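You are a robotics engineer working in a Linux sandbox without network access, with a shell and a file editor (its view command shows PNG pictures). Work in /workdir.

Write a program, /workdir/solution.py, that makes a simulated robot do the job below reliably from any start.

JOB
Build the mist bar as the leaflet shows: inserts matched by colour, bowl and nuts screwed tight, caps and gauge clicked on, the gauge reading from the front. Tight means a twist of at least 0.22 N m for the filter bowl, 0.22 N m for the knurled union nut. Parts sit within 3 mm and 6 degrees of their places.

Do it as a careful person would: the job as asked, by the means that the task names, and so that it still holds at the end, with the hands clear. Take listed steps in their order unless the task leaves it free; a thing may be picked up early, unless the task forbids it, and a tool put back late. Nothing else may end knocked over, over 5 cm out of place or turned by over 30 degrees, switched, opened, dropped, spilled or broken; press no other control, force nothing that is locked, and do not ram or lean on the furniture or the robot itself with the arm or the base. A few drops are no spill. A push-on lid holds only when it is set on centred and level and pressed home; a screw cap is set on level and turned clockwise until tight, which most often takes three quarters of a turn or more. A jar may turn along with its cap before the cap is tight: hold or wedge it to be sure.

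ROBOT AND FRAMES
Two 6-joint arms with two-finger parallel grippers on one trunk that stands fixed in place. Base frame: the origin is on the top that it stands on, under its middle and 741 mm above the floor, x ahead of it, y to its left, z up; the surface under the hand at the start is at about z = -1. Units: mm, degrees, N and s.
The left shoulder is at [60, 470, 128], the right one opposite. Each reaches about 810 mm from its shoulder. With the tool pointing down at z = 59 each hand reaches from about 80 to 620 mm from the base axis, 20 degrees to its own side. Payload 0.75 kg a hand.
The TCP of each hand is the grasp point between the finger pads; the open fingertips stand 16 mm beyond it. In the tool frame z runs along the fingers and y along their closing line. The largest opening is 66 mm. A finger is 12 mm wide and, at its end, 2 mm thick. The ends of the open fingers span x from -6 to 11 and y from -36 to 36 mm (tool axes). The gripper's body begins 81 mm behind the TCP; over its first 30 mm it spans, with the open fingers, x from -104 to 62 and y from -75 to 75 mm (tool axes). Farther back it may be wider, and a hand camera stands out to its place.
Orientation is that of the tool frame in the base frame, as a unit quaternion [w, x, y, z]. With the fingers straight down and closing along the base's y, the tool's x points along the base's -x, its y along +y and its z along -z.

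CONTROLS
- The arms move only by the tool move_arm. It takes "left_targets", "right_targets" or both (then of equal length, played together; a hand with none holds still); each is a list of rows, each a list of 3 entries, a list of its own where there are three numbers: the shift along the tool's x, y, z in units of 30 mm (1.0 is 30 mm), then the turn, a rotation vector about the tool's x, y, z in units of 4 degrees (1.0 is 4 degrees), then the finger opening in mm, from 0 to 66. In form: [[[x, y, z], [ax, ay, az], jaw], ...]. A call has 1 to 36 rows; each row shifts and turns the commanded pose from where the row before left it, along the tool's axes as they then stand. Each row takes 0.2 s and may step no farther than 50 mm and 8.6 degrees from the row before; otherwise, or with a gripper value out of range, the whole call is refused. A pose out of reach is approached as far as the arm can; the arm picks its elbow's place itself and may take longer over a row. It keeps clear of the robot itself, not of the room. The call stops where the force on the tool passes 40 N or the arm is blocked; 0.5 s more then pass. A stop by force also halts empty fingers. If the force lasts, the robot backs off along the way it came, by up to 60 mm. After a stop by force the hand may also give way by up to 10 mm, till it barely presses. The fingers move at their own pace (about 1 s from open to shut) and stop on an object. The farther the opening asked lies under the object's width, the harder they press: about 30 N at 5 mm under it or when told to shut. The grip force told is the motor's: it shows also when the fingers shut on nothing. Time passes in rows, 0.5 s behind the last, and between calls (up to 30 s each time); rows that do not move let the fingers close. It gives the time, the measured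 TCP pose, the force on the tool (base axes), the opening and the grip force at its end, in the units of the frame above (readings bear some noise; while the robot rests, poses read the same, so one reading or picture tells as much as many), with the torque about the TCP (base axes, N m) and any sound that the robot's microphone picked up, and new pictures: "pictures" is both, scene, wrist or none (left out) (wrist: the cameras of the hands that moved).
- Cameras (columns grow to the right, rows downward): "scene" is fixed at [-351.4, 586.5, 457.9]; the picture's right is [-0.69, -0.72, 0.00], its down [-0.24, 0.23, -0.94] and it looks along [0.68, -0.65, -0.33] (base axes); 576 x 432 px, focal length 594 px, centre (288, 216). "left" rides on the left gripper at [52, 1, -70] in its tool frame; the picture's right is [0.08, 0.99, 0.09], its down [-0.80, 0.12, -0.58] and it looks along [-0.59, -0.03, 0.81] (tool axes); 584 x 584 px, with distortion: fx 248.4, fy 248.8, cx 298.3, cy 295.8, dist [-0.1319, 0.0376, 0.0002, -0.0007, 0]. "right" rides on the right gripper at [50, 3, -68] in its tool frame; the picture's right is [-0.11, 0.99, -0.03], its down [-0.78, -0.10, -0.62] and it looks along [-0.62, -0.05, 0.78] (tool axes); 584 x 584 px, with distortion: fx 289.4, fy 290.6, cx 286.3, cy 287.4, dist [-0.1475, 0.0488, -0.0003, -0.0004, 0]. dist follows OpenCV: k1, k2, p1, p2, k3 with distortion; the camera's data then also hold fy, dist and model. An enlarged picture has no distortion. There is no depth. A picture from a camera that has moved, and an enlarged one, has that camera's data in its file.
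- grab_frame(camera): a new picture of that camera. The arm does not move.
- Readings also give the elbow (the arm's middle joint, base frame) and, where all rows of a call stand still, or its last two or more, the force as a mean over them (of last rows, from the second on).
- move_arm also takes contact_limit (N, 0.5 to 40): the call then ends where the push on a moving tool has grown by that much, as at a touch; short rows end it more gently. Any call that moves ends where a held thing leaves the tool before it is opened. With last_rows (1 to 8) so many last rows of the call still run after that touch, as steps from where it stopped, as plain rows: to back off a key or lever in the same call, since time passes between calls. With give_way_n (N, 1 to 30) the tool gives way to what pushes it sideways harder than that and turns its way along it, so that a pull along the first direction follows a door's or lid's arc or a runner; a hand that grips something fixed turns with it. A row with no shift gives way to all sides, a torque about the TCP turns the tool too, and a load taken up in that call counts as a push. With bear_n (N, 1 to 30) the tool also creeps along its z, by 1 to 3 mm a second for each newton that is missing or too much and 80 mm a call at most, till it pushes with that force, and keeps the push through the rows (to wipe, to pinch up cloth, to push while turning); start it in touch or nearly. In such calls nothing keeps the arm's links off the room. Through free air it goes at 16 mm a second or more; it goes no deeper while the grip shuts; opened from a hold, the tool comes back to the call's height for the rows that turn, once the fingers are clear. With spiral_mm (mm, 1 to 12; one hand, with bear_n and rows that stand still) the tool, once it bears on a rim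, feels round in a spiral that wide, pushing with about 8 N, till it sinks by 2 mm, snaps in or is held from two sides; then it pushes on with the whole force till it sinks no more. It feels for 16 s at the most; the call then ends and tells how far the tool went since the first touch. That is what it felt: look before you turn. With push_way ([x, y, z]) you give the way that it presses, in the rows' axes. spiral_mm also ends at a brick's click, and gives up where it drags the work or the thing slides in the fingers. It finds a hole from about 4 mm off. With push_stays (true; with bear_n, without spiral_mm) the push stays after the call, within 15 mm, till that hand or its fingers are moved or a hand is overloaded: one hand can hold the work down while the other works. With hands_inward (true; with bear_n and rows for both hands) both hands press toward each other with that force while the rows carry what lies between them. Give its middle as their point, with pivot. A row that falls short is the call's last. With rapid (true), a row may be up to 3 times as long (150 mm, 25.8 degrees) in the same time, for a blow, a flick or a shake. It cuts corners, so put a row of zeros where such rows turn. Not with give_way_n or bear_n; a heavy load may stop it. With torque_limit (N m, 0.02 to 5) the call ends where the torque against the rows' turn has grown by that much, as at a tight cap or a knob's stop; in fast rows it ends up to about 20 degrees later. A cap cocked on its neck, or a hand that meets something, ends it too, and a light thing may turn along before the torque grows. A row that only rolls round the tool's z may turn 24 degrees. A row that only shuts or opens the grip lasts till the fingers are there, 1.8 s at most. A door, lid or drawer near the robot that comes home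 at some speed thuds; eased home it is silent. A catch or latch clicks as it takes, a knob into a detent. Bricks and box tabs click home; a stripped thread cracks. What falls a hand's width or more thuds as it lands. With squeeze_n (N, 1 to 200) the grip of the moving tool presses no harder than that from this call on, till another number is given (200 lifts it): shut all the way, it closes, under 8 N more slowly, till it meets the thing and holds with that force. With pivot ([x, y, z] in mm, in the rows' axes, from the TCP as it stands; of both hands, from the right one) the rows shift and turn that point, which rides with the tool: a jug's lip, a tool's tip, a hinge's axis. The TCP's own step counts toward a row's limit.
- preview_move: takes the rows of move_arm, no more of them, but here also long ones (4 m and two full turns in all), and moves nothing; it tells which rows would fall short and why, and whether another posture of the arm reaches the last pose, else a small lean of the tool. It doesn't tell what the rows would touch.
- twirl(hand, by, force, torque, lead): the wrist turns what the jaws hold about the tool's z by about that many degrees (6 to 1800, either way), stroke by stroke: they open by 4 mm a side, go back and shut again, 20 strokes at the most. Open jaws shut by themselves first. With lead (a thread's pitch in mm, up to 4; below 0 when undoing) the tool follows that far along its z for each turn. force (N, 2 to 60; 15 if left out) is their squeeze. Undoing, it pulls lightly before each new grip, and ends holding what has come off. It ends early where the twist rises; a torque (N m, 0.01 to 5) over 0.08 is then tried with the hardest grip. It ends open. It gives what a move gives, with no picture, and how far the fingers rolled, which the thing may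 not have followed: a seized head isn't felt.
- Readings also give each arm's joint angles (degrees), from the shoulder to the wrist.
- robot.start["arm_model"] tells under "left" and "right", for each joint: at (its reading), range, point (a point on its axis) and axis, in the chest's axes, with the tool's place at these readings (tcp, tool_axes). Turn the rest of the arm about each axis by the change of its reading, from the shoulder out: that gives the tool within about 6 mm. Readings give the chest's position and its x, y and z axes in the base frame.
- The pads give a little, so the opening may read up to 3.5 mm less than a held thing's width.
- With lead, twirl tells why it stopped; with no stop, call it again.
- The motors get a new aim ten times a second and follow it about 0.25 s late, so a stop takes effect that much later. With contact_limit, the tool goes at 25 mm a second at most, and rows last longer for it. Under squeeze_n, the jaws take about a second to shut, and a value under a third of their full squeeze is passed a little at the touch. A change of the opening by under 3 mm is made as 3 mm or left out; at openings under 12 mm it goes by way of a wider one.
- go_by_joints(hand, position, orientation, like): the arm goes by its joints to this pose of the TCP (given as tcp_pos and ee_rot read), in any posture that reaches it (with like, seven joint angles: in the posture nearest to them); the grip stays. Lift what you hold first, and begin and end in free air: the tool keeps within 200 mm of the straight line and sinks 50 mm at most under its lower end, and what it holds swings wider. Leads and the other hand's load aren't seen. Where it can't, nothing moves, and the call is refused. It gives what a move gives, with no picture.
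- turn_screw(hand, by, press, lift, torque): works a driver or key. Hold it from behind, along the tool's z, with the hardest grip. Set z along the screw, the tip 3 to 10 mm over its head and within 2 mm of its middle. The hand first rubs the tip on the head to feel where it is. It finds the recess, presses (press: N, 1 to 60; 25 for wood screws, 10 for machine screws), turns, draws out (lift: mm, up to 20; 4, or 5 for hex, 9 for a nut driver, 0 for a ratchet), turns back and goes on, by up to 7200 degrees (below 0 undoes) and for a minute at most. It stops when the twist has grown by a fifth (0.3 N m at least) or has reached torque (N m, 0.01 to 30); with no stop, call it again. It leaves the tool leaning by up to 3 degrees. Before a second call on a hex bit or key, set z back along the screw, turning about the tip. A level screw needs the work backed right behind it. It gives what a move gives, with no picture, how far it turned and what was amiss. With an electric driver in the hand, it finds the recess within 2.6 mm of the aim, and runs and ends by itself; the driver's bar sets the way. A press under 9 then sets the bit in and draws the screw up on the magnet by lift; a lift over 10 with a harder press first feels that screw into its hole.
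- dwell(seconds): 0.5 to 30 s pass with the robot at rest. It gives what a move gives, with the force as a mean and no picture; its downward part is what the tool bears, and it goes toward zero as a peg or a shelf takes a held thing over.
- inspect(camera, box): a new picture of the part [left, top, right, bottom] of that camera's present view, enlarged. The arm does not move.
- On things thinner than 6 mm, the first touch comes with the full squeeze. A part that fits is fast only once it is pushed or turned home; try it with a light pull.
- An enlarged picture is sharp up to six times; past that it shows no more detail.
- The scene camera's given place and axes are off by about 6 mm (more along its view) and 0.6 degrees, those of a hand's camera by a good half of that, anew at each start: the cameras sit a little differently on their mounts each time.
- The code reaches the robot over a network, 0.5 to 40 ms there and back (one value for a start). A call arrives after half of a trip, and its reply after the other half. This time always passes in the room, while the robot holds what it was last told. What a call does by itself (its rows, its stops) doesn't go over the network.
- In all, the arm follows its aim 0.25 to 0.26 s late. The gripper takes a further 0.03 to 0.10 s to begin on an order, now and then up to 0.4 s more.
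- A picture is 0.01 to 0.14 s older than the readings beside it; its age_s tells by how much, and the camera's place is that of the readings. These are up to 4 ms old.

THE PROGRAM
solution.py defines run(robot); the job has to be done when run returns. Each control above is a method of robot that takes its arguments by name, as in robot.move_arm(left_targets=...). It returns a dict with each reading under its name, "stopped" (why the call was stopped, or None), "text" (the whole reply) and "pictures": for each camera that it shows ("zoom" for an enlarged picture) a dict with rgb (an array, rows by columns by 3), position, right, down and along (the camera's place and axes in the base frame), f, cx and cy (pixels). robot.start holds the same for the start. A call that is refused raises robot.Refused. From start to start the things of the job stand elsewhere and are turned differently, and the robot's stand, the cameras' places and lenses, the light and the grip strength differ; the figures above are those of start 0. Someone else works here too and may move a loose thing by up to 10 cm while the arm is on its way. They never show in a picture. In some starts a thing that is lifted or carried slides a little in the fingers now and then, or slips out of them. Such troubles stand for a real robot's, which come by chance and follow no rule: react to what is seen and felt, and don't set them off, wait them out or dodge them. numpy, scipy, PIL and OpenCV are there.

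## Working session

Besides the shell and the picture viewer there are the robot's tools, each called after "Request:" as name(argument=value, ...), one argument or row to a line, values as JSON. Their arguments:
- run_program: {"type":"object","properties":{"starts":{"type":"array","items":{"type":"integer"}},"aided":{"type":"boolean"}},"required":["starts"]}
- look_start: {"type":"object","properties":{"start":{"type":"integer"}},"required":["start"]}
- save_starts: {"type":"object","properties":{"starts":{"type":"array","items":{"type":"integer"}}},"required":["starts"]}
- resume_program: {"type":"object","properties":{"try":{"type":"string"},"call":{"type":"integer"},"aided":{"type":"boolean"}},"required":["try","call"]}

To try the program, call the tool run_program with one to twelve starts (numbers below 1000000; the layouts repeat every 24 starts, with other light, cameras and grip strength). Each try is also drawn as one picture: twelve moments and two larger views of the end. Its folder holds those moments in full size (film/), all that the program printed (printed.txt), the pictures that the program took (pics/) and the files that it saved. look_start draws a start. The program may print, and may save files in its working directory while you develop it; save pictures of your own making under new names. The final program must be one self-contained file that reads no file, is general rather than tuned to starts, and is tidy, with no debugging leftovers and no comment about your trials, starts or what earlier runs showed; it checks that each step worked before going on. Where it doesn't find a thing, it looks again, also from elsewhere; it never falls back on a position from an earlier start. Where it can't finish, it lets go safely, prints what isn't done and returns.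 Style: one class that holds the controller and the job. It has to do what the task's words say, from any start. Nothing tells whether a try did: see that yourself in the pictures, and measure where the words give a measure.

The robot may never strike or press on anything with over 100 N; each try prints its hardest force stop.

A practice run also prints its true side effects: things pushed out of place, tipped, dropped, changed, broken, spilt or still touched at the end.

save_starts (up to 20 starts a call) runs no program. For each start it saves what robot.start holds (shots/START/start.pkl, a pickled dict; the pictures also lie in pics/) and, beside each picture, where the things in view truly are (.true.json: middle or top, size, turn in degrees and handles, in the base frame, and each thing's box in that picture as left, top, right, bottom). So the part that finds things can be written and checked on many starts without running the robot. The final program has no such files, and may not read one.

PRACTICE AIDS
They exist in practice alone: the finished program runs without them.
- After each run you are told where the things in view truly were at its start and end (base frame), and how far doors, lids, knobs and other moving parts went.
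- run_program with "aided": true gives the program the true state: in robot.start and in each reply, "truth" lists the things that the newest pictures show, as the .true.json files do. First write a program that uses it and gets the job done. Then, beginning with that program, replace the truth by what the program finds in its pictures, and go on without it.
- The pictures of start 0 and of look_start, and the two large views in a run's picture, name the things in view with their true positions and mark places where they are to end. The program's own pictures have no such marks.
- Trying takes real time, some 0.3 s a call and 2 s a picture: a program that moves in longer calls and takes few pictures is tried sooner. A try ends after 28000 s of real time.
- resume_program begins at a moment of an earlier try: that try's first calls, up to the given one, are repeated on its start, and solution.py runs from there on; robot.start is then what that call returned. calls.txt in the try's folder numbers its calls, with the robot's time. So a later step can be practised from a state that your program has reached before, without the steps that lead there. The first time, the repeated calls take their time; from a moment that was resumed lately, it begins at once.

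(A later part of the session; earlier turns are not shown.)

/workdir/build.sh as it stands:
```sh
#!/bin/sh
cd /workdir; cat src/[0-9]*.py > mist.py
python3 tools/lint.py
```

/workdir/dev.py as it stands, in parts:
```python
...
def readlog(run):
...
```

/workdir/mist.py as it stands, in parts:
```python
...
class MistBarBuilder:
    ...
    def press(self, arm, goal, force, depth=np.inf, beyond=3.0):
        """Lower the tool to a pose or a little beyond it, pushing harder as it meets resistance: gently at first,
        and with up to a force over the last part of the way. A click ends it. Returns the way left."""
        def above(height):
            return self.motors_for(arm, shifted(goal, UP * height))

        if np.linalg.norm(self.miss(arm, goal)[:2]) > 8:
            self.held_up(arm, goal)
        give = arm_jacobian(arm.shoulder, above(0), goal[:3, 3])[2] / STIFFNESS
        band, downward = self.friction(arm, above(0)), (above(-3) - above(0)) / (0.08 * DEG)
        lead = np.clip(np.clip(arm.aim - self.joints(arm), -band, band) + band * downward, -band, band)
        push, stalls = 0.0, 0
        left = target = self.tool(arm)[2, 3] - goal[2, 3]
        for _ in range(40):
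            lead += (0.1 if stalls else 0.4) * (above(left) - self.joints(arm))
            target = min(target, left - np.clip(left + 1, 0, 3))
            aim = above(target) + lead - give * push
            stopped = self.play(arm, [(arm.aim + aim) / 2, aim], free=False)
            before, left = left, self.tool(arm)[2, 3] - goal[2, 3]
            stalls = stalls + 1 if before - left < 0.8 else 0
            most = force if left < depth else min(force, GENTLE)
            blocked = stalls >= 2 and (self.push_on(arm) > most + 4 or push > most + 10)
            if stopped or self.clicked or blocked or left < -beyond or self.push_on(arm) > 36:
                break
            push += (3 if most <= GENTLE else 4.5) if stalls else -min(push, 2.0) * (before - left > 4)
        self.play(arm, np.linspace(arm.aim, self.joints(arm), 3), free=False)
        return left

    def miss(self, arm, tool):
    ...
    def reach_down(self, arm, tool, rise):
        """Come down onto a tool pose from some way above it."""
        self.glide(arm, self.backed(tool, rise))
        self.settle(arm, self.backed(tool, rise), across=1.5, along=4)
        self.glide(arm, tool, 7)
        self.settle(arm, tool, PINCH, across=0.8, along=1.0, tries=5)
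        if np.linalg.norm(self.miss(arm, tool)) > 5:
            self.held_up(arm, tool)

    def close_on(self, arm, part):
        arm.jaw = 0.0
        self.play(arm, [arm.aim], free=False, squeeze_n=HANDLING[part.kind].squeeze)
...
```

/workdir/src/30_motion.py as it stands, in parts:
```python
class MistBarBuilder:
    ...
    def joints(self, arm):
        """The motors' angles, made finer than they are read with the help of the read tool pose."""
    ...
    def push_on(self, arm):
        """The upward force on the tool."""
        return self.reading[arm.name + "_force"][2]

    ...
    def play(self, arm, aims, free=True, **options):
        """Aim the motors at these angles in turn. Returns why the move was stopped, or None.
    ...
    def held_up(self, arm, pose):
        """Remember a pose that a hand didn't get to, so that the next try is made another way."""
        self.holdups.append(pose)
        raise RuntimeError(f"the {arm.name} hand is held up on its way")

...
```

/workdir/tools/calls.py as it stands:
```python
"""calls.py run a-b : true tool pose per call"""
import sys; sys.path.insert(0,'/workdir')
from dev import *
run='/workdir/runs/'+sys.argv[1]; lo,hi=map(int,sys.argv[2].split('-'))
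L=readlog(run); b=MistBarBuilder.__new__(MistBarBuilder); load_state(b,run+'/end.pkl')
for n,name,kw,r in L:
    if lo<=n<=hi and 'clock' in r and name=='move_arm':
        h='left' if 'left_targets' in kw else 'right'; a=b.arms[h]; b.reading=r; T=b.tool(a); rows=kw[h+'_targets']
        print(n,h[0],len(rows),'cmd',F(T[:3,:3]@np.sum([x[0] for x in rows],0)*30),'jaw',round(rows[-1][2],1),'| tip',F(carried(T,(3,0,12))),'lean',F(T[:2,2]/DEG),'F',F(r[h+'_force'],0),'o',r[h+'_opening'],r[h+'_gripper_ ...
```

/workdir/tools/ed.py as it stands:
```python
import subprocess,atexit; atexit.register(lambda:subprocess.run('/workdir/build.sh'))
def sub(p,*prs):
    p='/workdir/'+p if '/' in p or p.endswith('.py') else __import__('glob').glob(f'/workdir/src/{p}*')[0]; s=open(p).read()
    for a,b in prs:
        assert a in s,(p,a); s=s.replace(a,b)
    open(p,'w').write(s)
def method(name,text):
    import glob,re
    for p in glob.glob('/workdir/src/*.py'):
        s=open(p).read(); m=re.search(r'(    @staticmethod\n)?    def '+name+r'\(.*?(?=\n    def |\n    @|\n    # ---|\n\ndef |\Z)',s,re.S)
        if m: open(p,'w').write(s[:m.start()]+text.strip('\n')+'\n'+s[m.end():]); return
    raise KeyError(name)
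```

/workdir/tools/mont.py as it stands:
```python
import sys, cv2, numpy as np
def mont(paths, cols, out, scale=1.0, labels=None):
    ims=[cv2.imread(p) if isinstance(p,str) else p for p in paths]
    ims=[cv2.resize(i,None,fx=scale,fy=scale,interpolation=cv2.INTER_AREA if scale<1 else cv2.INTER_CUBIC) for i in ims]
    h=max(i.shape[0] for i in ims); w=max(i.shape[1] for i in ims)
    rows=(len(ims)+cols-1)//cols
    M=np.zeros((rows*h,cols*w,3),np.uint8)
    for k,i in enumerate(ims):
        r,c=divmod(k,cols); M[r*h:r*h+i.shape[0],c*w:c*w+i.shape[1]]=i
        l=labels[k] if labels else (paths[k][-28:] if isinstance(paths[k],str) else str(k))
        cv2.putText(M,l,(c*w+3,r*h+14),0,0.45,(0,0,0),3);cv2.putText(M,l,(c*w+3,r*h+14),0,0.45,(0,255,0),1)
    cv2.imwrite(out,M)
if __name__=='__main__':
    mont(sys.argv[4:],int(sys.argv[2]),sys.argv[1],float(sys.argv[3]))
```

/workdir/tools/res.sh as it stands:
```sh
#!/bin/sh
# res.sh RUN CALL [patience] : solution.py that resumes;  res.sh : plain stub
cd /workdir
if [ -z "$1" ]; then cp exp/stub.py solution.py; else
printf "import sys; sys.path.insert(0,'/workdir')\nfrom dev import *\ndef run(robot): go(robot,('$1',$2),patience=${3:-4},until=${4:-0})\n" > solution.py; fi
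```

```bash
cd /workdir; cat tools/tent.py; python3 tools/tent.py d 064; ls runs/064_start108 | head; grep -n -i "stopped\|force on" runs/064_start108/calls.txt | head; sed -n 1,3p runs/064_start108/calls.txt | cut -c1-300
```

```text
"""tent.py run... : modelled leaflet on the first scene picture, and the last film frame"""
import sys; sys.path.insert(0,'/workdir'); sys.path.insert(0,'/workdir/tools')
from dev import *
from mont import mont
ims=[];lab=[]
for run in [r for a in sys.argv[2:] for r in sorted(glob.glob(f'/workdir/runs/{a}' if '_' in a else f'/workdir/runs/{a}_*'))]:
    fl=sorted(glob.glob(run+'/film/*.png'))
    if 'm' in sys.argv[1] and os.path.exists(run+'/end.pkl'):
        b=MistBarBuilder.__new__(MistBarBuilder); load_state(b,run+'/end.pkl'); p=readlog(run)[0][3]['pictures']['scene']; im=cv2.imread(p['file'])
        v=Record(pose=frame(np.array([p['right'],p['down'],p['along']]).T,p['position']),focal=p['f'],centre=np.array([p['cx'],p['cy']]))
        T=b.fixtures[0].reshape(32,48,3)
        for line in (T[0,:24],T[0,24:],T[-1,:24],T[-1,24:],T[:,0],T[:,23],T[:,24]): cv2.polylines(im,[project(v,line).astype(np.int32)],False,(0,255,0),1)
        ims.append(im); lab.append(run[-7:])
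    if 'd' in sys.argv[1]:
        a,c=cv2.imread(fl[0],0),cv2.imread(fl[-1],0); ims.append(cv2.resize(np.dstack([c,c,a]),(432,324),interpolation=cv2.INTER_AREA)); lab.append(run.split('/')[-1])
mont(ims,min(len(ims),3 if 'd' in sys.argv[1] else 2),'/workdir/viz/m.png',1,lab)
calls.txt
film
film.png
pics
printed.txt
solution.py
1 3.6 s move_arm
2 7.5 s move_arm
3 9.4 s move_arm
```

View /workdir/viz/m.png

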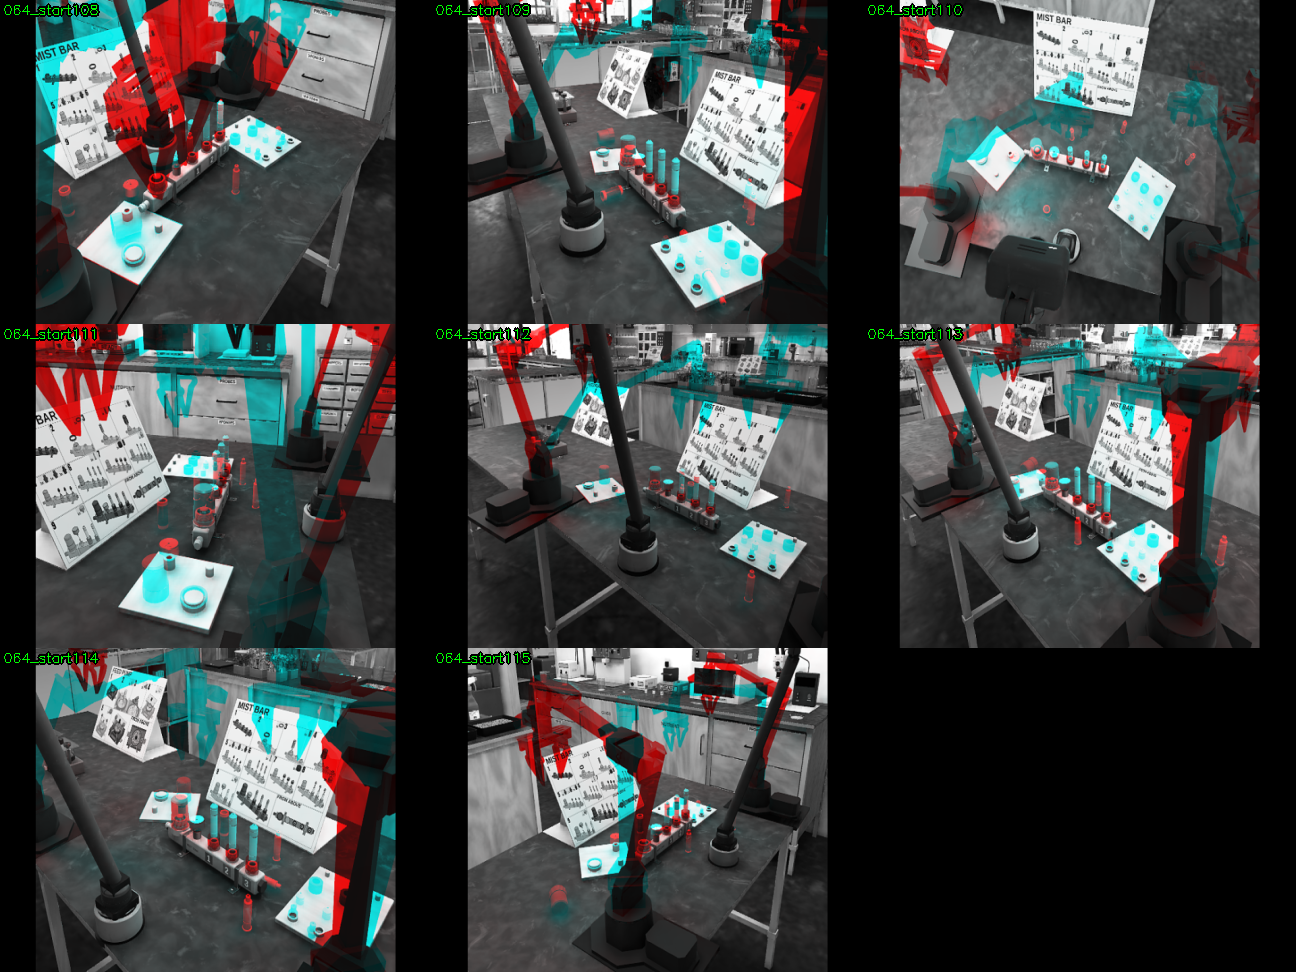

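```bash
cd /workdir && printf "import sys; sys.path.insert(0,'/workdir')\nfrom dev import *\ndef run(robot): go(robot,patience=4,until=15)\n" > solution.py; cat runs/064_start108/printed.txt | head -20; ls runs/064_start108/pics | sed -n 20,60p | tr '\n' ' '; cat tools/pics.py
```

```text
Setback: the right hand is held up on its way
Setback: the seal isn't felt between the fingers
A bowl is tight at 0.68 N m.
A nut is tight at 0.34 N m.
A nut is tight at 0.36 N m.
A nut is tight at 0.40 N m.
Setback: the cap isn't where it was seen
The mist bar is built.
021_zoom.png 024_zoom.json 024_zoom.png 026_zoom.json 026_zoom.png 029_zoom.json 029_zoom.png 031_zoom.json 031_zoom.png 035_zoom.json 035_zoom.png 038_zoom.json 038_zoom.png 041_zoom.json 041_zoom.png 043_zoom.json 043_zoom.png 046_zoom.json 046_zoom.png 048_zoom.json 048_zoom.png 051_zoom.json 051_zoom.png 054_zoom.json 054_zoom.png 056_zoom.json 056_zoom.png 059_zoom.json 059_zoom.png 061_zoom.json 061_zoom.png 066_zoom.json 066_zoom.png 068_zoom.json 068_zoom.png 070_zoom.json 070_zoom.png 074_zoom.json 074_zoom.png 076_zoom.json 076_zoom.png import sys; sys.path.insert(0,'/workdir'); sys.path.insert(0,'/workdir/tools')
from dev import *
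from mont import mont
run='/workdir/runs/'+sys.argv[1]; size=int(sys.argv[2]); L=readlog(run); off=0
if os.path.exists(run+'/out.txt') and 'survey' not in open(run+'/out.txt').read(): off=0
files={n:r['pictures']['zoom']['file'] for n,_,_,r in L if 'zoom' in r.get('pictures',{})}
ims=[];lab=[]
for a in sys.argv[3:]:
    lo,hi=(map(int,a.strip('f').split('-')) if '-' in a else [int(a.strip('f'))]*2)
    for n in range(lo,hi+1):
        for f in (sorted(glob.glob(f'{run}/fits/{n}_*.jpg')) if a.endswith('f') else [files[n]] if n in files else []):
            im=cv2.imread(f); im=im if a.endswith('f') else im[::-1,::-1]; ims.append(cv2.resize(im,None,fx=size/max(im.shape),fy=size/max(im.shape),interpolation=cv2.INTER_AREA)); lab.append(str(n))
mont(ims,min(len(ims),max(1,1300//size)),'/workdir/viz/m.png',1,lab)
```

Request:
run_program(
  starts=[108],
)

```text
start 108: the program ran to its end; ended at 279 s after 147 calls; force stops 0; side effects: none; picture: runs/065_start108/film.png
truly, at the start (base frame, mm): filter seal middle [126.0, -321.0, 15.0], turned -64.0 degrees; filter screen middle [-91.0, -267.0, 21.0], turned -97.0 degrees; flow insert middle [307.0, 195.0, 15.0], turned 94.0 degrees; riser tube middle [246.0, -44.0, 26.0], turned -113.0 degrees; flow insert middle [260.0, 95.0, 15.0], turned 168.0 degrees; riser tube middle [79.0, 35.0, 26.0], turned -121.0 degrees; flow insert middle [305.0, 159.0, 15.0], turned -42.0 degrees; riser tube middle [88.0, 244.0, 26.0], turned 121.0 degrees; filter bowl middle [76.0, -271.0, 25.0], turned 51.0 degrees; pressure gauge middle [19.0, -168.0, 10.0], turned -90.0 degrees; knurled union nut middle [175.0, 144.0, 11.0], turned 160.0 degrees; mist cap middle [225.0, 117.0, 12.0], turned 2.0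 degrees; knurled union nut middle [210.0, 206.0, 11.0], turned 66.0 degrees; mist cap middle [258.0, 185.0, 12.0], turned 118.0 degrees; knurled union nut middle [217.0, 266.0, 11.0], turned -34.0 degrees; mist cap middle [282.0, 242.0, 12.0], turned -34.0 degrees
truly, at the end (base frame, mm): filter seal middle [92.0, -162.0, 45.0], turned -16.0 degrees; filter screen middle [-91.0, -267.0, 21.0], turned -97.0 degrees; flow insert middle [307.0, 195.0, 15.0], turned 94.0 degrees; riser tube middle [246.0, -44.0, 26.0], turned -113.0 degrees; flow insert middle [260.0, 95.0, 15.0], turned 168.0 degrees; riser tube middle [79.0, 35.0, 26.0], turned -121.0 degrees; flow insert middle [305.0, 159.0, 15.0], turned -42.0 degrees; riser tube middle [88.0, 244.0, 26.0], turned 121.0 degrees; filter bowl middle [233.0, -158.0, 21.0], turned -25.0 degrees; pressure gauge middle [19.0, -168.0, 10.0], turned -90.0 degrees; knurled union nut middle [175.0, 144.0, 11.0], turned 160.0 degrees; mist cap middle [225.0, 117.0, 12.0], turned 2.0 degrees; knurled union nut middle [210.0, 206.0, 11.0], turned 66.0 degrees; mist cap middle [258.0, 185.0, 12.0], turned 118.0 degrees; knurled union nut middle [217.0, 266.0, 11.0], turned -34.0 degrees; mist cap middle [282.0, 242.0, 12.0], turned -34.0 degrees
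Setback: the right hand is held up on its way
```

```bash
cd /workdir && grep -v confirm runs/065_start108/out.txt | cut -c1-190 | head -50; python3 tools/calls.py 065_start108 76-125 | cut -c1-150
```

```text
67 stock 16 missing [] ['bowl 79,-269,26 t93']
67 survey scale 0.982 table -7.3 necks 94.5,-160.7,-6.3 154.1,80.1,-6.3 ['blue', 'red', 'green'] 121s
67 STEP seal 0 121s
67   plan right 60 236,-156,-7 10s
70   locate bowl 0.56 d -0.1,-0.2,0.6 r -0.2,0.8 at 60.4,-292.3,26.8 #0 [0.56,0.20]
74   unsettled reach_down -0.7,0.3,7.0 0.9,0.6,1.1 F 7,3,29
74 SETBACK RuntimeError('the right hand is held up on its way')
75 recovered []
75 STEP seal 0 145s
75   plan right 48 236,-156,-7 8s
77   locate bowl 0.58 d 0.0,0.4,0.1 r 0.1,-0.1 at 60.1,-292.2,26.9 #0 [0.58,0.09]
84   shut -1.2 33.3
86   grip bowl 0.57 d 0.4,-0.1,-0.5 r 0.1,-0.1 at 77.8,-308.0,64.2 #0 [0.57,0.58,0.58]
88   grip bowl 0.55 d -0.0,0.0,0.1 r -0.1,0.1 at 236.3,-156.5,27.3 #0 [0.55,0.55,0.55]
94   press 5.7/4 2.3/3 -0.0/5 -0.0/4 -0.0/9 -0.1/1 xy -0.9,-0.8
96   plan right 0  0s
98   locate seal 0.68 d 0.1,0.2,1.0 r 0.2,0.5 at 129.0,-319.8,11.5 #0 [0.68]
106   unsettled reach_down 0.4,0.6,1.1 -0.1,-0.2,-0.0 F -1,-1,21
107   shut -1.1 16.4
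109   grip seal 0.67 d -1.8,0.5,0.0 r 0.1,-0.4 at 130.8,-319.4,54.0 #0 [0.67,0.67,0.68]
111   neck filter 0.48 d 0.3,-0.2,0.5 r 0.0,0.0 at 94.7,-160.9,-6.8 
112   grip seal 0.63 d 0.0,0.0,-0.1 r -0.1,-0.0 at 96.5,-132.1,88.4 #0 [0.63,0.63,0.63]
115   grip seal 0.64 d 0.0,0.0,0.0 r 0.0,0.0 at 95.1,-160.5,64.5 #0 [0.64,0.64,0.64]
121   press 6.1/-1 4.3/4 2.6/5 0.8/7 0.7/-3 xy 0.6,0.5
125   fitted seal 0.68 d 0.2,-0.1,0.2 r 0.1,0.1 at 95.4,-160.6,59.0 #0 [0.68,0.68]
144   press 22.5/3 19.4/5 18.0/8 17.5/9 14.7/8 12.3/10 10.6/10 8.0/10 5.5/10 3.1/10 0.4/12 0.3/18 0.4/25 0.4/24 0.4/32 0.3/-2 xy -0.6,0.2
147   fitted seal 0.65 d 0.0,0.6,0.9 r -0.2,-0.4 at 94.8,-160.6,40.8 #0 [0.65,0.66]
147 END 15 239s clock 278.6
76 r 9 cmd 2.9,-19.5,-31.6 jaw 66.0 | tip 102.8,-281.2,67.2 lean -42.3,-17.7 F 2,2,2 o 66.0 0.0  
78 r 3 cmd 0.0,0.0,0.0 jaw 52.0 | tip 102.8,-281.3,67.0 lean -42.3,-17.7 F -2,1,2 o 52.0 0.0  
79 r 5 cmd -12.8,12.7,-25.8 jaw 52.0 | tip 91.5,-271.1,40.5 lean -42.2,-17.9 F 4,2,4 o 52.0 0.1  
80 r 7 cmd -9.0,9.7,-19.0 jaw 52.0 | tip 80.3,-263.1,22.8 lean -42.3,-18.0 F 2,0,6 o 51.5 0.0  
81 r 1 cmd 4.8,3.2,-0.0 jaw 52.0 | tip 81.5,-261.2,22.8 lean -42.2,-17.9 F -4,-5,6 o 51.8 0.1  
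82 r 1 cmd -3.0,-5.2,-1.1 jaw 52.0 | tip 81.6,-261.6,22.5 lean -42.1,-17.8 F 2,4,9 o 51.3 0.0  
83 r 1 cmd 0.2,-0.3,-0.2 jaw 52.0 | tip 81.6,-262.3,22.6 lean -42.3,-17.8 F 3,6,10 o 51.3 0.0  
84 r 1 cmd 0.0,0.0,0.0 jaw 0.0 | tip 82.1,-263.3,21.1 lean -42.1,-17.9 F 0,1,6 o 42.8 33.3  
85 r 9 cmd 21.8,-11.7,44.0 jaw 0.0 | tip 98.9,-278.3,58.5 lean -41.8,-18.2 F -1,-1,-6 o 42.8 33.1  
87 r 27 cmd 127.5,61.6,24.6 jaw 0.0 | tip 232.0,-156.6,63.9 lean -42.3,-3.7 F 2,2,3 o 42.8 33.2  
89 r 7 cmd -0.8,1.6,-28.4 jaw 0.0 | tip 232.6,-155.7,35.1 lean -42.5,-3.6 F 2,3,4 o 42.8 32.8  
90 r 2 cmd -0.7,-0.4,-3.2 jaw 0.0 | tip 231.1,-157.0,31.6 lean -42.4,-3.5 F 3,3,3 o 42.8 33.1  
91 r 2 cmd 0.2,0.4,-3.4 jaw 0.0 | tip 230.7,-157.3,29.3 lean -42.5,-3.6 F -2,-4,5 o 42.8 33.1  
92 r 2 cmd 0.4,0.4,-0.3 jaw 0.0 | tip 230.7,-157.3,29.3 lean -42.5,-3.6 F -4,-5,4 o 42.8 32.4  
93 r 2 cmd 0.1,-0.3,-2.3 jaw 0.0 | tip 230.8,-157.2,29.4 lean -42.6,-3.5 F -4,-3,9 o 42.8 33.1  
94 r 3 cmd 0.2,1.7,10.9 jaw 0.0 | tip 230.8,-157.1,29.2 lean -42.6,-3.5 F 8,7,1 o 42.8 33.0  
95 r 3 cmd 0.0,0.0,0.0 jaw 51.8 | tip 230.5,-157.4,28.8 lean -42.6,-3.5 F 5,7,-1 o 51.8 0.1  
96 r 10 cmd 2.9,-1.1,56.9 jaw 51.8 | tip 230.5,-157.3,78.2 lean -42.6,-3.3 F -1,-1,-6 o 51.8 0.1  
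97 r 30 cmd -62.9,71.8,-111.5 jaw 34.8 | tip 115.9,-305.1,75.5 lean 0.3,-0.2 F 1,-1,5 o 34.7 0.0  
99 r 3 cmd 0.0,0.0,0.0 jaw 13.8 | tip 115.8,-305.3,75.2 lean 0.3,-0.2 F 0,1,5 o 13.8 0.1  
100 r 6 cmd -2.3,2.0,-44.0 jaw 13.8 | tip 114.8,-303.9,30.4 lean -0.2,-0.6 F 1,1,5 o 13.8 0.1  
101 r 5 cmd -0.0,0.6,-11.6 jaw 13.8 | tip 116.0,-302.6,20.0 lean -0.2,-0.6 F -2,-1,12 o 13.8 0.4  
102 r 1 cmd -0.3,-0.0,-0.4 jaw 13.8 | tip 115.9,-302.5,19.9 lean -0.1,-0.5 F 1,-1,13 o 14.0 1.4  
103 r 1 cmd -0.2,-0.1,-0.3 jaw 13.8 | tip 115.9,-302.5,19.9 lean -0.1,-0.5 F 1,-1,13 o 14.0 1.2  
104 r 1 cmd -0.2,-0.1,-0.3 jaw 13.8 | tip 115.9,-302.5,19.9 lean -0.1,-0.5 F -0,-0,21 o 14.0 0.8  
105 r 1 cmd -0.2,-0.1,-0.3 jaw 13.8 | tip 115.9,-302.3,19.9 lean -0.0,-0.5 F 3,-2,21 o 14.5 1.7  
106 r 1 cmd 0.3,-0.3,-0.3 jaw 13.8 | tip 115.9,-302.3,19.9 lean -0.0,-0.5 F -1,-1,21 o 14.3 0.9  
107 r 1 cmd 0.0,0.0,0.0 jaw 0.0 | tip 117.1,-302.7,19.9 lean -0.1,-0.4 F 2,-3,19 o 3.7 16.4  
108 r 9 cmd 4.7,5.3,53.4 jaw 0.0 | tip 117.2,-303.3,62.6 lean -0.4,0.1 F -2,2,-6 o 3.7 16.7  
110 r 14 cmd -121.1,122.8,33.7 jaw 0.0 | tip 75.4,-131.8,96.6 lean 0.8,7.5 F -0,2,4 o 3.7 17.0  
113 r 6 cmd -0.1,-28.8,-6.7 jaw 0.0 | tip 73.9,-159.2,87.3 lean -0.0,-0.2 F 0,1,2 o 3.7 16.6  
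114 r 6 cmd -1.2,1.4,-14.3 jaw 0.0 | tip 74.1,-158.9,72.9 lean -0.1,-0.3 F -0,0,4 o 3.7 17.0  
116 r 1 cmd -0.4,0.6,5.9 jaw 0.0 | tip 72.7,-158.4,72.7 lean -0.2,-0.1 F 1,4,-0 o 3.7 17.0  
117 r 1 cmd 1.8,-0.9,2.6 jaw 0.0 | tip 73.8,-159.3,73.0 lean 0.0,-0.1 F 1,8,-1 o 3.7 17.2  
118 r 2 cmd -0.5,-0.4,-11.8 jaw 0.0 | tip 75.4,-159.1,71.2 lean 0.0,-0.1 F -0,1,4 o 3.7 16.5  
119 r 2 cmd -0.7,-0.1,-1.8 jaw 0.0 | tip 75.2,-159.3,69.5 lean 0.0,-0.2 F 1,1,5 o 3.7 16.4  
120 r 2 cmd -0.7,-0.0,-1.7 jaw 0.0 | tip 74.4,-158.9,67.7 lean 0.1,-0.1 F 0,1,7 o 3.7 16.5  
121 r 3 cmd 1.3,3.3,7.8 jaw 0.0 | tip 74.3,-158.9,67.6 lean 0.1,-0.1 F -1,-1,-3 o 3.7 16.6  
122 r 3 cmd 0.0,0.0,0.0 jaw 14.0 | tip 74.3,-159.1,67.6 lean 0.1,-0.2 F -1,-2,-3 o 13.8 0.1  
123 r 6 cmd 0.9,2.2,24.9 jaw 14.0 | tip 74.1,-158.1,86.2 lean 0.1,-0.2 F -1,-1,-6 o 13.8 0.1  
124 r 3 cmd 0.0,0.0,0.0 jaw 63.9 | tip 74.1,-158.1,86.6 lean 0.1,-0.2 F 0,0,-7 o 64.4 0.1  
```

```bash
cd /workdir && cat > tools/t_close.py <<'E'
import sys; sys.path.insert(0,'/workdir')
from dev import *
import re,collections
S=collections.defaultdict(list)
for run in sorted(glob.glob('/workdir/runs/0[4-6]*')):
    if not os.path.exists(run+'/out.txt') or not os.path.exists(run+'/log.pkl'): continue
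    R={n:(kw,r) for n,_,kw,r in readlog(run)}; kind=None
    for l in open(run+'/out.txt'):
        w=l.split()
        if len(w)>2 and w[1]=='locate': kind=w[2]
        if len(w)>1 and w[1]=='shut':
            n=int(w[0]); kw,r=R[n]; h='left' if 'left_targets' in kw else 'right'
            S[kind].append((R[n-1][1][h+'_force'][2],r[h+'_force'][2]))
for k,v in S.items():
    v=np.array(v); print(k,len(v),'before',np.percentile(v[:,0],[50,80,95,100]),'after',np.percentile(v[:,1],[50,80,95,100]))
E
python3 tools/t_close.py; python3 tools/calls.py 065_start108 71-75 | cut -c1-150; python3 tools/pics.py 065_start108 420 70 77 98; cat src/05_shapes.py | cut -c1-200; grep -n "def floor" -A16 src/*.py | cut -c1-170
```

```text
seal 38 before [ 6.9  21.78 25.96 27.7 ] after [ 6.95 17.18 25.62 31.5 ]
screen 40 before [1.2  3.72 4.3  5.7 ] after [1.55 3.06 4.83 6.5 ]
bowl 61 before [ 3.2  4.3  5.1 10.2] after [2.6 4.9 6.4 9.3]
insert 103 before [3.  4.6 5.3 5.9] after [ 2.2   4.36  5.99 11.5 ]
riser 95 before [ 2.6   4.12  5.2  11.  ] after [ 1.8   4.02  5.5  11.2 ]
nut 91 before [ 3.7  4.5  4.9 18.6] after [ 2.9   4.5   8.35 11.9 ]
cap 88 before [3.3  4.4  4.96 6.  ] after [2.45 5.   7.82 9.9 ]
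gauge 45 before [2.9  4.12 4.56 4.8 ] after [ 2.7   4.52  6.64 11.6 ]
71 r 3 cmd 0.0,0.0,0.0 jaw 66.0 | tip 85.4,-264.5,75.9 lean -19.4,-24.8 F 1,1,4 o 66.0 0.0  
72 r 6 cmd -1.1,0.9,-31.3 jaw 66.0 | tip 85.8,-263.9,44.3 lean -19.5,-25.0 F 0,2,4 o 66.0 0.1  
73 r 1 cmd -0.0,1.6,4.6 jaw 66.0 | tip 85.3,-263.3,44.1 lean -19.9,-24.7 F 2,5,0 o 66.0 0.1  
74 r 7 cmd -3.4,-0.4,-27.9 jaw 66.0 | tip 83.5,-263.1,27.7 lean -20.1,-24.3 F 7,3,29 o 65.1 0.0  
75 r 11 cmd 6.9,4.1,72.4 jaw 66.0 | tip 84.2,-263.7,83.5 lean -20.0,-24.5 F -1,-0,-6 o 66.0 0.0  

# Profiles (radius, height) at nominal size. The bar's necks count their height from the bench.
SHAPES = {
    "seal": [(20.8, 0), (24.4, 0.6), (24.4, 7.3), (20.8, 8), (19.5, 6.7), (19.5, 1.5)],
    "screen": [(12.4, 0.8), (12.4, 7.3), (12.7, 51.2), (12.4, 58.4), (11.6, 60), (9.3, 57.8), (9.3, 1.4)],
    "bowl": [(20.7, 0), (24, 0), (24, 20), (22.4, 20.3), (22.4, 57), (19.3, 60), (0, 60), (0, 54), (19.5, 54),
             (19.5, 1.5)],
    "insert": [(0, 0), (6.9, 1), (6.9, 12), (10.1, 12), (10.1, 13.9), (5.9, 13.9), (5.9, 26.8), (4.6, 28), (1.7, 28),
               (0, 28)],
    "riser": [(6.3, 0), (10.2, 1.1), (10.2, 3.1), (8.4, 3.9), (8.4, 58.5), (5, 60), (4.95, 68.8), (3.9, 70), (2.2, 70),
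              (0, 70), (0, 18), (6.3, 18)],
    "nut": [(11.5, 1), (15.2, 0), (15.3, 20), (8.9, 20), (8.9, 14.6), (11.5, 14)],
    "cap": [(5.3, 0), (9, 0), (9, 15.9), (4, 20.9), (2.2, 20.9), (0, 20.9), (0, 10.6), (5.3, 10.6)],
    "gauge": [(0, 0), (4.9, 1), (4.9, 12), (8, 12), (8, 20), (20, 20), (20, 36.5), (18, 38), (2, 38), (0, 38)],
    "filter": [(0, 35), (25, 35), (25, 47.9), (19, 49), (18.8, 68.4), (15.3, 69), (14.2, 67.7), (14.2, 50), (9, 50),
               (9, 72.8), (7, 75), (0, 75)],
    "socket": [(5.3, 45), (10.9, 44.7), (10.9, 62.3), (10.3, 63), (6.8, 63), (5.3, 61.3)],
    "port": [(7.2, 45), (15.9, 45), (15.9, 46.5), (10.9, 47), (11, 62.7), (8.2, 63), (7.2, 61.9)],
}
src/60_search.py:118:    def floor(self, points, margin=3.0):
src/60_search.py-119-        """The height of the bench, or of a board on it, under points."""
src/60_search.py-120-        on_board = [(np.abs(carried(inverse(board.pose), points)[..., :2]) < board.size / 2 + margin).all(-1)
src/60_search.py-121-                    for board in self.boards]
src/60_search.py-122-        return self.table + np.any(on_board, 0) * BOARD_TOP * self.scale
src/60_search.py-123-
src/60_search.py-124-    def resting(self, kind, tone, tilt, yaw, place):
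src/60_search.py-125-        """A part that rests with its middle over a place."""
src/60_search.py-126-        thing = Record(kind=kind, tone=tone, pose=frame(about_z(yaw) @ about_y(tilt)))
src/60_search.py-127-        radii, heights = np.array(SHAPES[kind]).T * self.scale
src/60_search.py-128-        lowest = (heights * np.cos(tilt) - radii * np.sin(tilt)).min()
src/60_search.py-129-        thing.pose[:3, 3] = place - self.middle(thing) * (1, 1, 0) - UP * lowest
src/60_search.py-130-        return thing
src/60_search.py-131-
src/60_search.py-132-    def guesses(self, views, region, kind, tone, tilt):
src/60_search.py-133-        """Parts at the places of a region where the views agree on the right tone in the right shape."""
src/60_search.py-134-        lying = 0 < tilt < np.pi
```

View /workdir/viz/m.png

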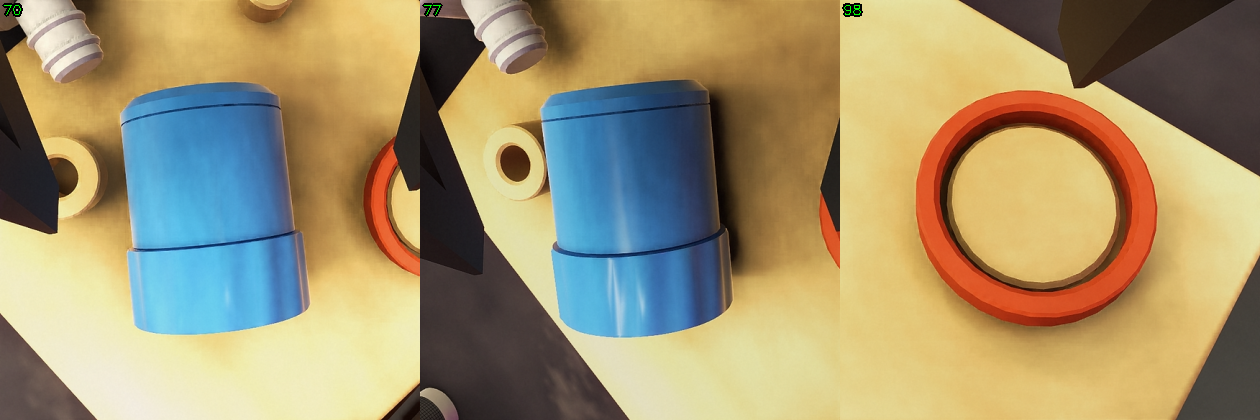

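```bash
cd /workdir && python3 - <<'E'
import sys; sys.path.insert(0,'tools')
from ed import *
sub('80',('''        self.play(arm, np.linspace(arm.aim, self.joints(arm), 3), free=False)
        return left
''','''        self.ease_off(arm)
        return left

    def ease_off(self, arm):
        """Stop pushing, by aiming the motors at where they stand."""
        self.play(arm, np.linspace(arm.aim, self.joints(arm), 3), free=False)
'''),
('''            self.held_up(arm, tool)
''','''            self.held_up(arm, tool)
        if self.push_on(arm) > 10:
            self.ease_off(arm)
'''))
E
cat exp/stub.py; tools/res.sh; cat tools/sum.py | head -40
```

```text
import sys; sys.path.insert(0,'/workdir')
from dev import *
def run(robot): go(robot,patience=4)
import sys,re,glob
import numpy as np
for run in [r for a in sys.argv[1:] for r in sorted(glob.glob(f'/workdir/runs/{a}' if '_' in a else f'/workdir/runs/{a}_*'))]:
    if not glob.glob(run+'/out.txt'): print('==',run,'NO LOG'); continue
    L=open(run+'/out.txt').read().splitlines(); o=[]; prev=None; steps=[]
    for l in L:
        w=l.split(); n,k=w[0],w[1]
        if k=='STEP': steps.append([w[2][:3]+w[3],int(n),0]); continue
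        cur=steps[-1][0] if steps else ''
        if k=='press': steps[-1][2]+=1
        elif k in('locate','grip','neck','fitted','confirm'):
            if k=='locate' and prev==(n,k): continue
            d=np.array(w[5].split(','),float); r=np.array(w[7].split(','),float)
            if k=='confirm':
                if float(w[3])>.3: o.append(f'{n} conf {w[2]} {w[3]}')
            elif float(w[3])<.3 or abs(d).max()>2.5 or abs(r).max()>3: o.append(f'{n} {k} {w[2][:3]} {w[3]} d{w[5]} r{w[7]}'+(' '+w[10] if w[10:] else '')+' NO'*(w[-1]=='NO'))
        elif k=='unsettled':
            if np.abs(np.array(w[3].split(','),float)/(1,1,2)).max()>1.3: o.append(f'{n} uns {w[2]} {w[3]}')
        elif k=='tighten': o.append(f'{n} T {cur} '+' '.join(w[2:][-8:-4]))
        elif k=='!':
            if 'torque grew' not in l: o.append(f'{n} '+('snap' if l.endswith('None snap') else ' '.join(w[2:])[:90]))
        elif k=='SETBACK': o.append(f'\n   {n} SETBACK {cur} '+l.split('(',1)[1][:90])
        elif k=='stock':
            if not l.endswith(' []') or not steps: o.append(l[:120].replace("missing [] ",""))
        elif k=='survey': o.append('scale '+w[3])
        elif k in('END','TRACE','recovered'): o.append(l)
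        prev=(n,k)
    print('==',run.split('/')[-1],' '.join(f'{s}@{n}'+(f'x{p}' if p>dict(sea=2,bow=3,nut=3).get(s[:3],1) else '') for s,n,p in steps)); print('  ','; '.join(o))
```

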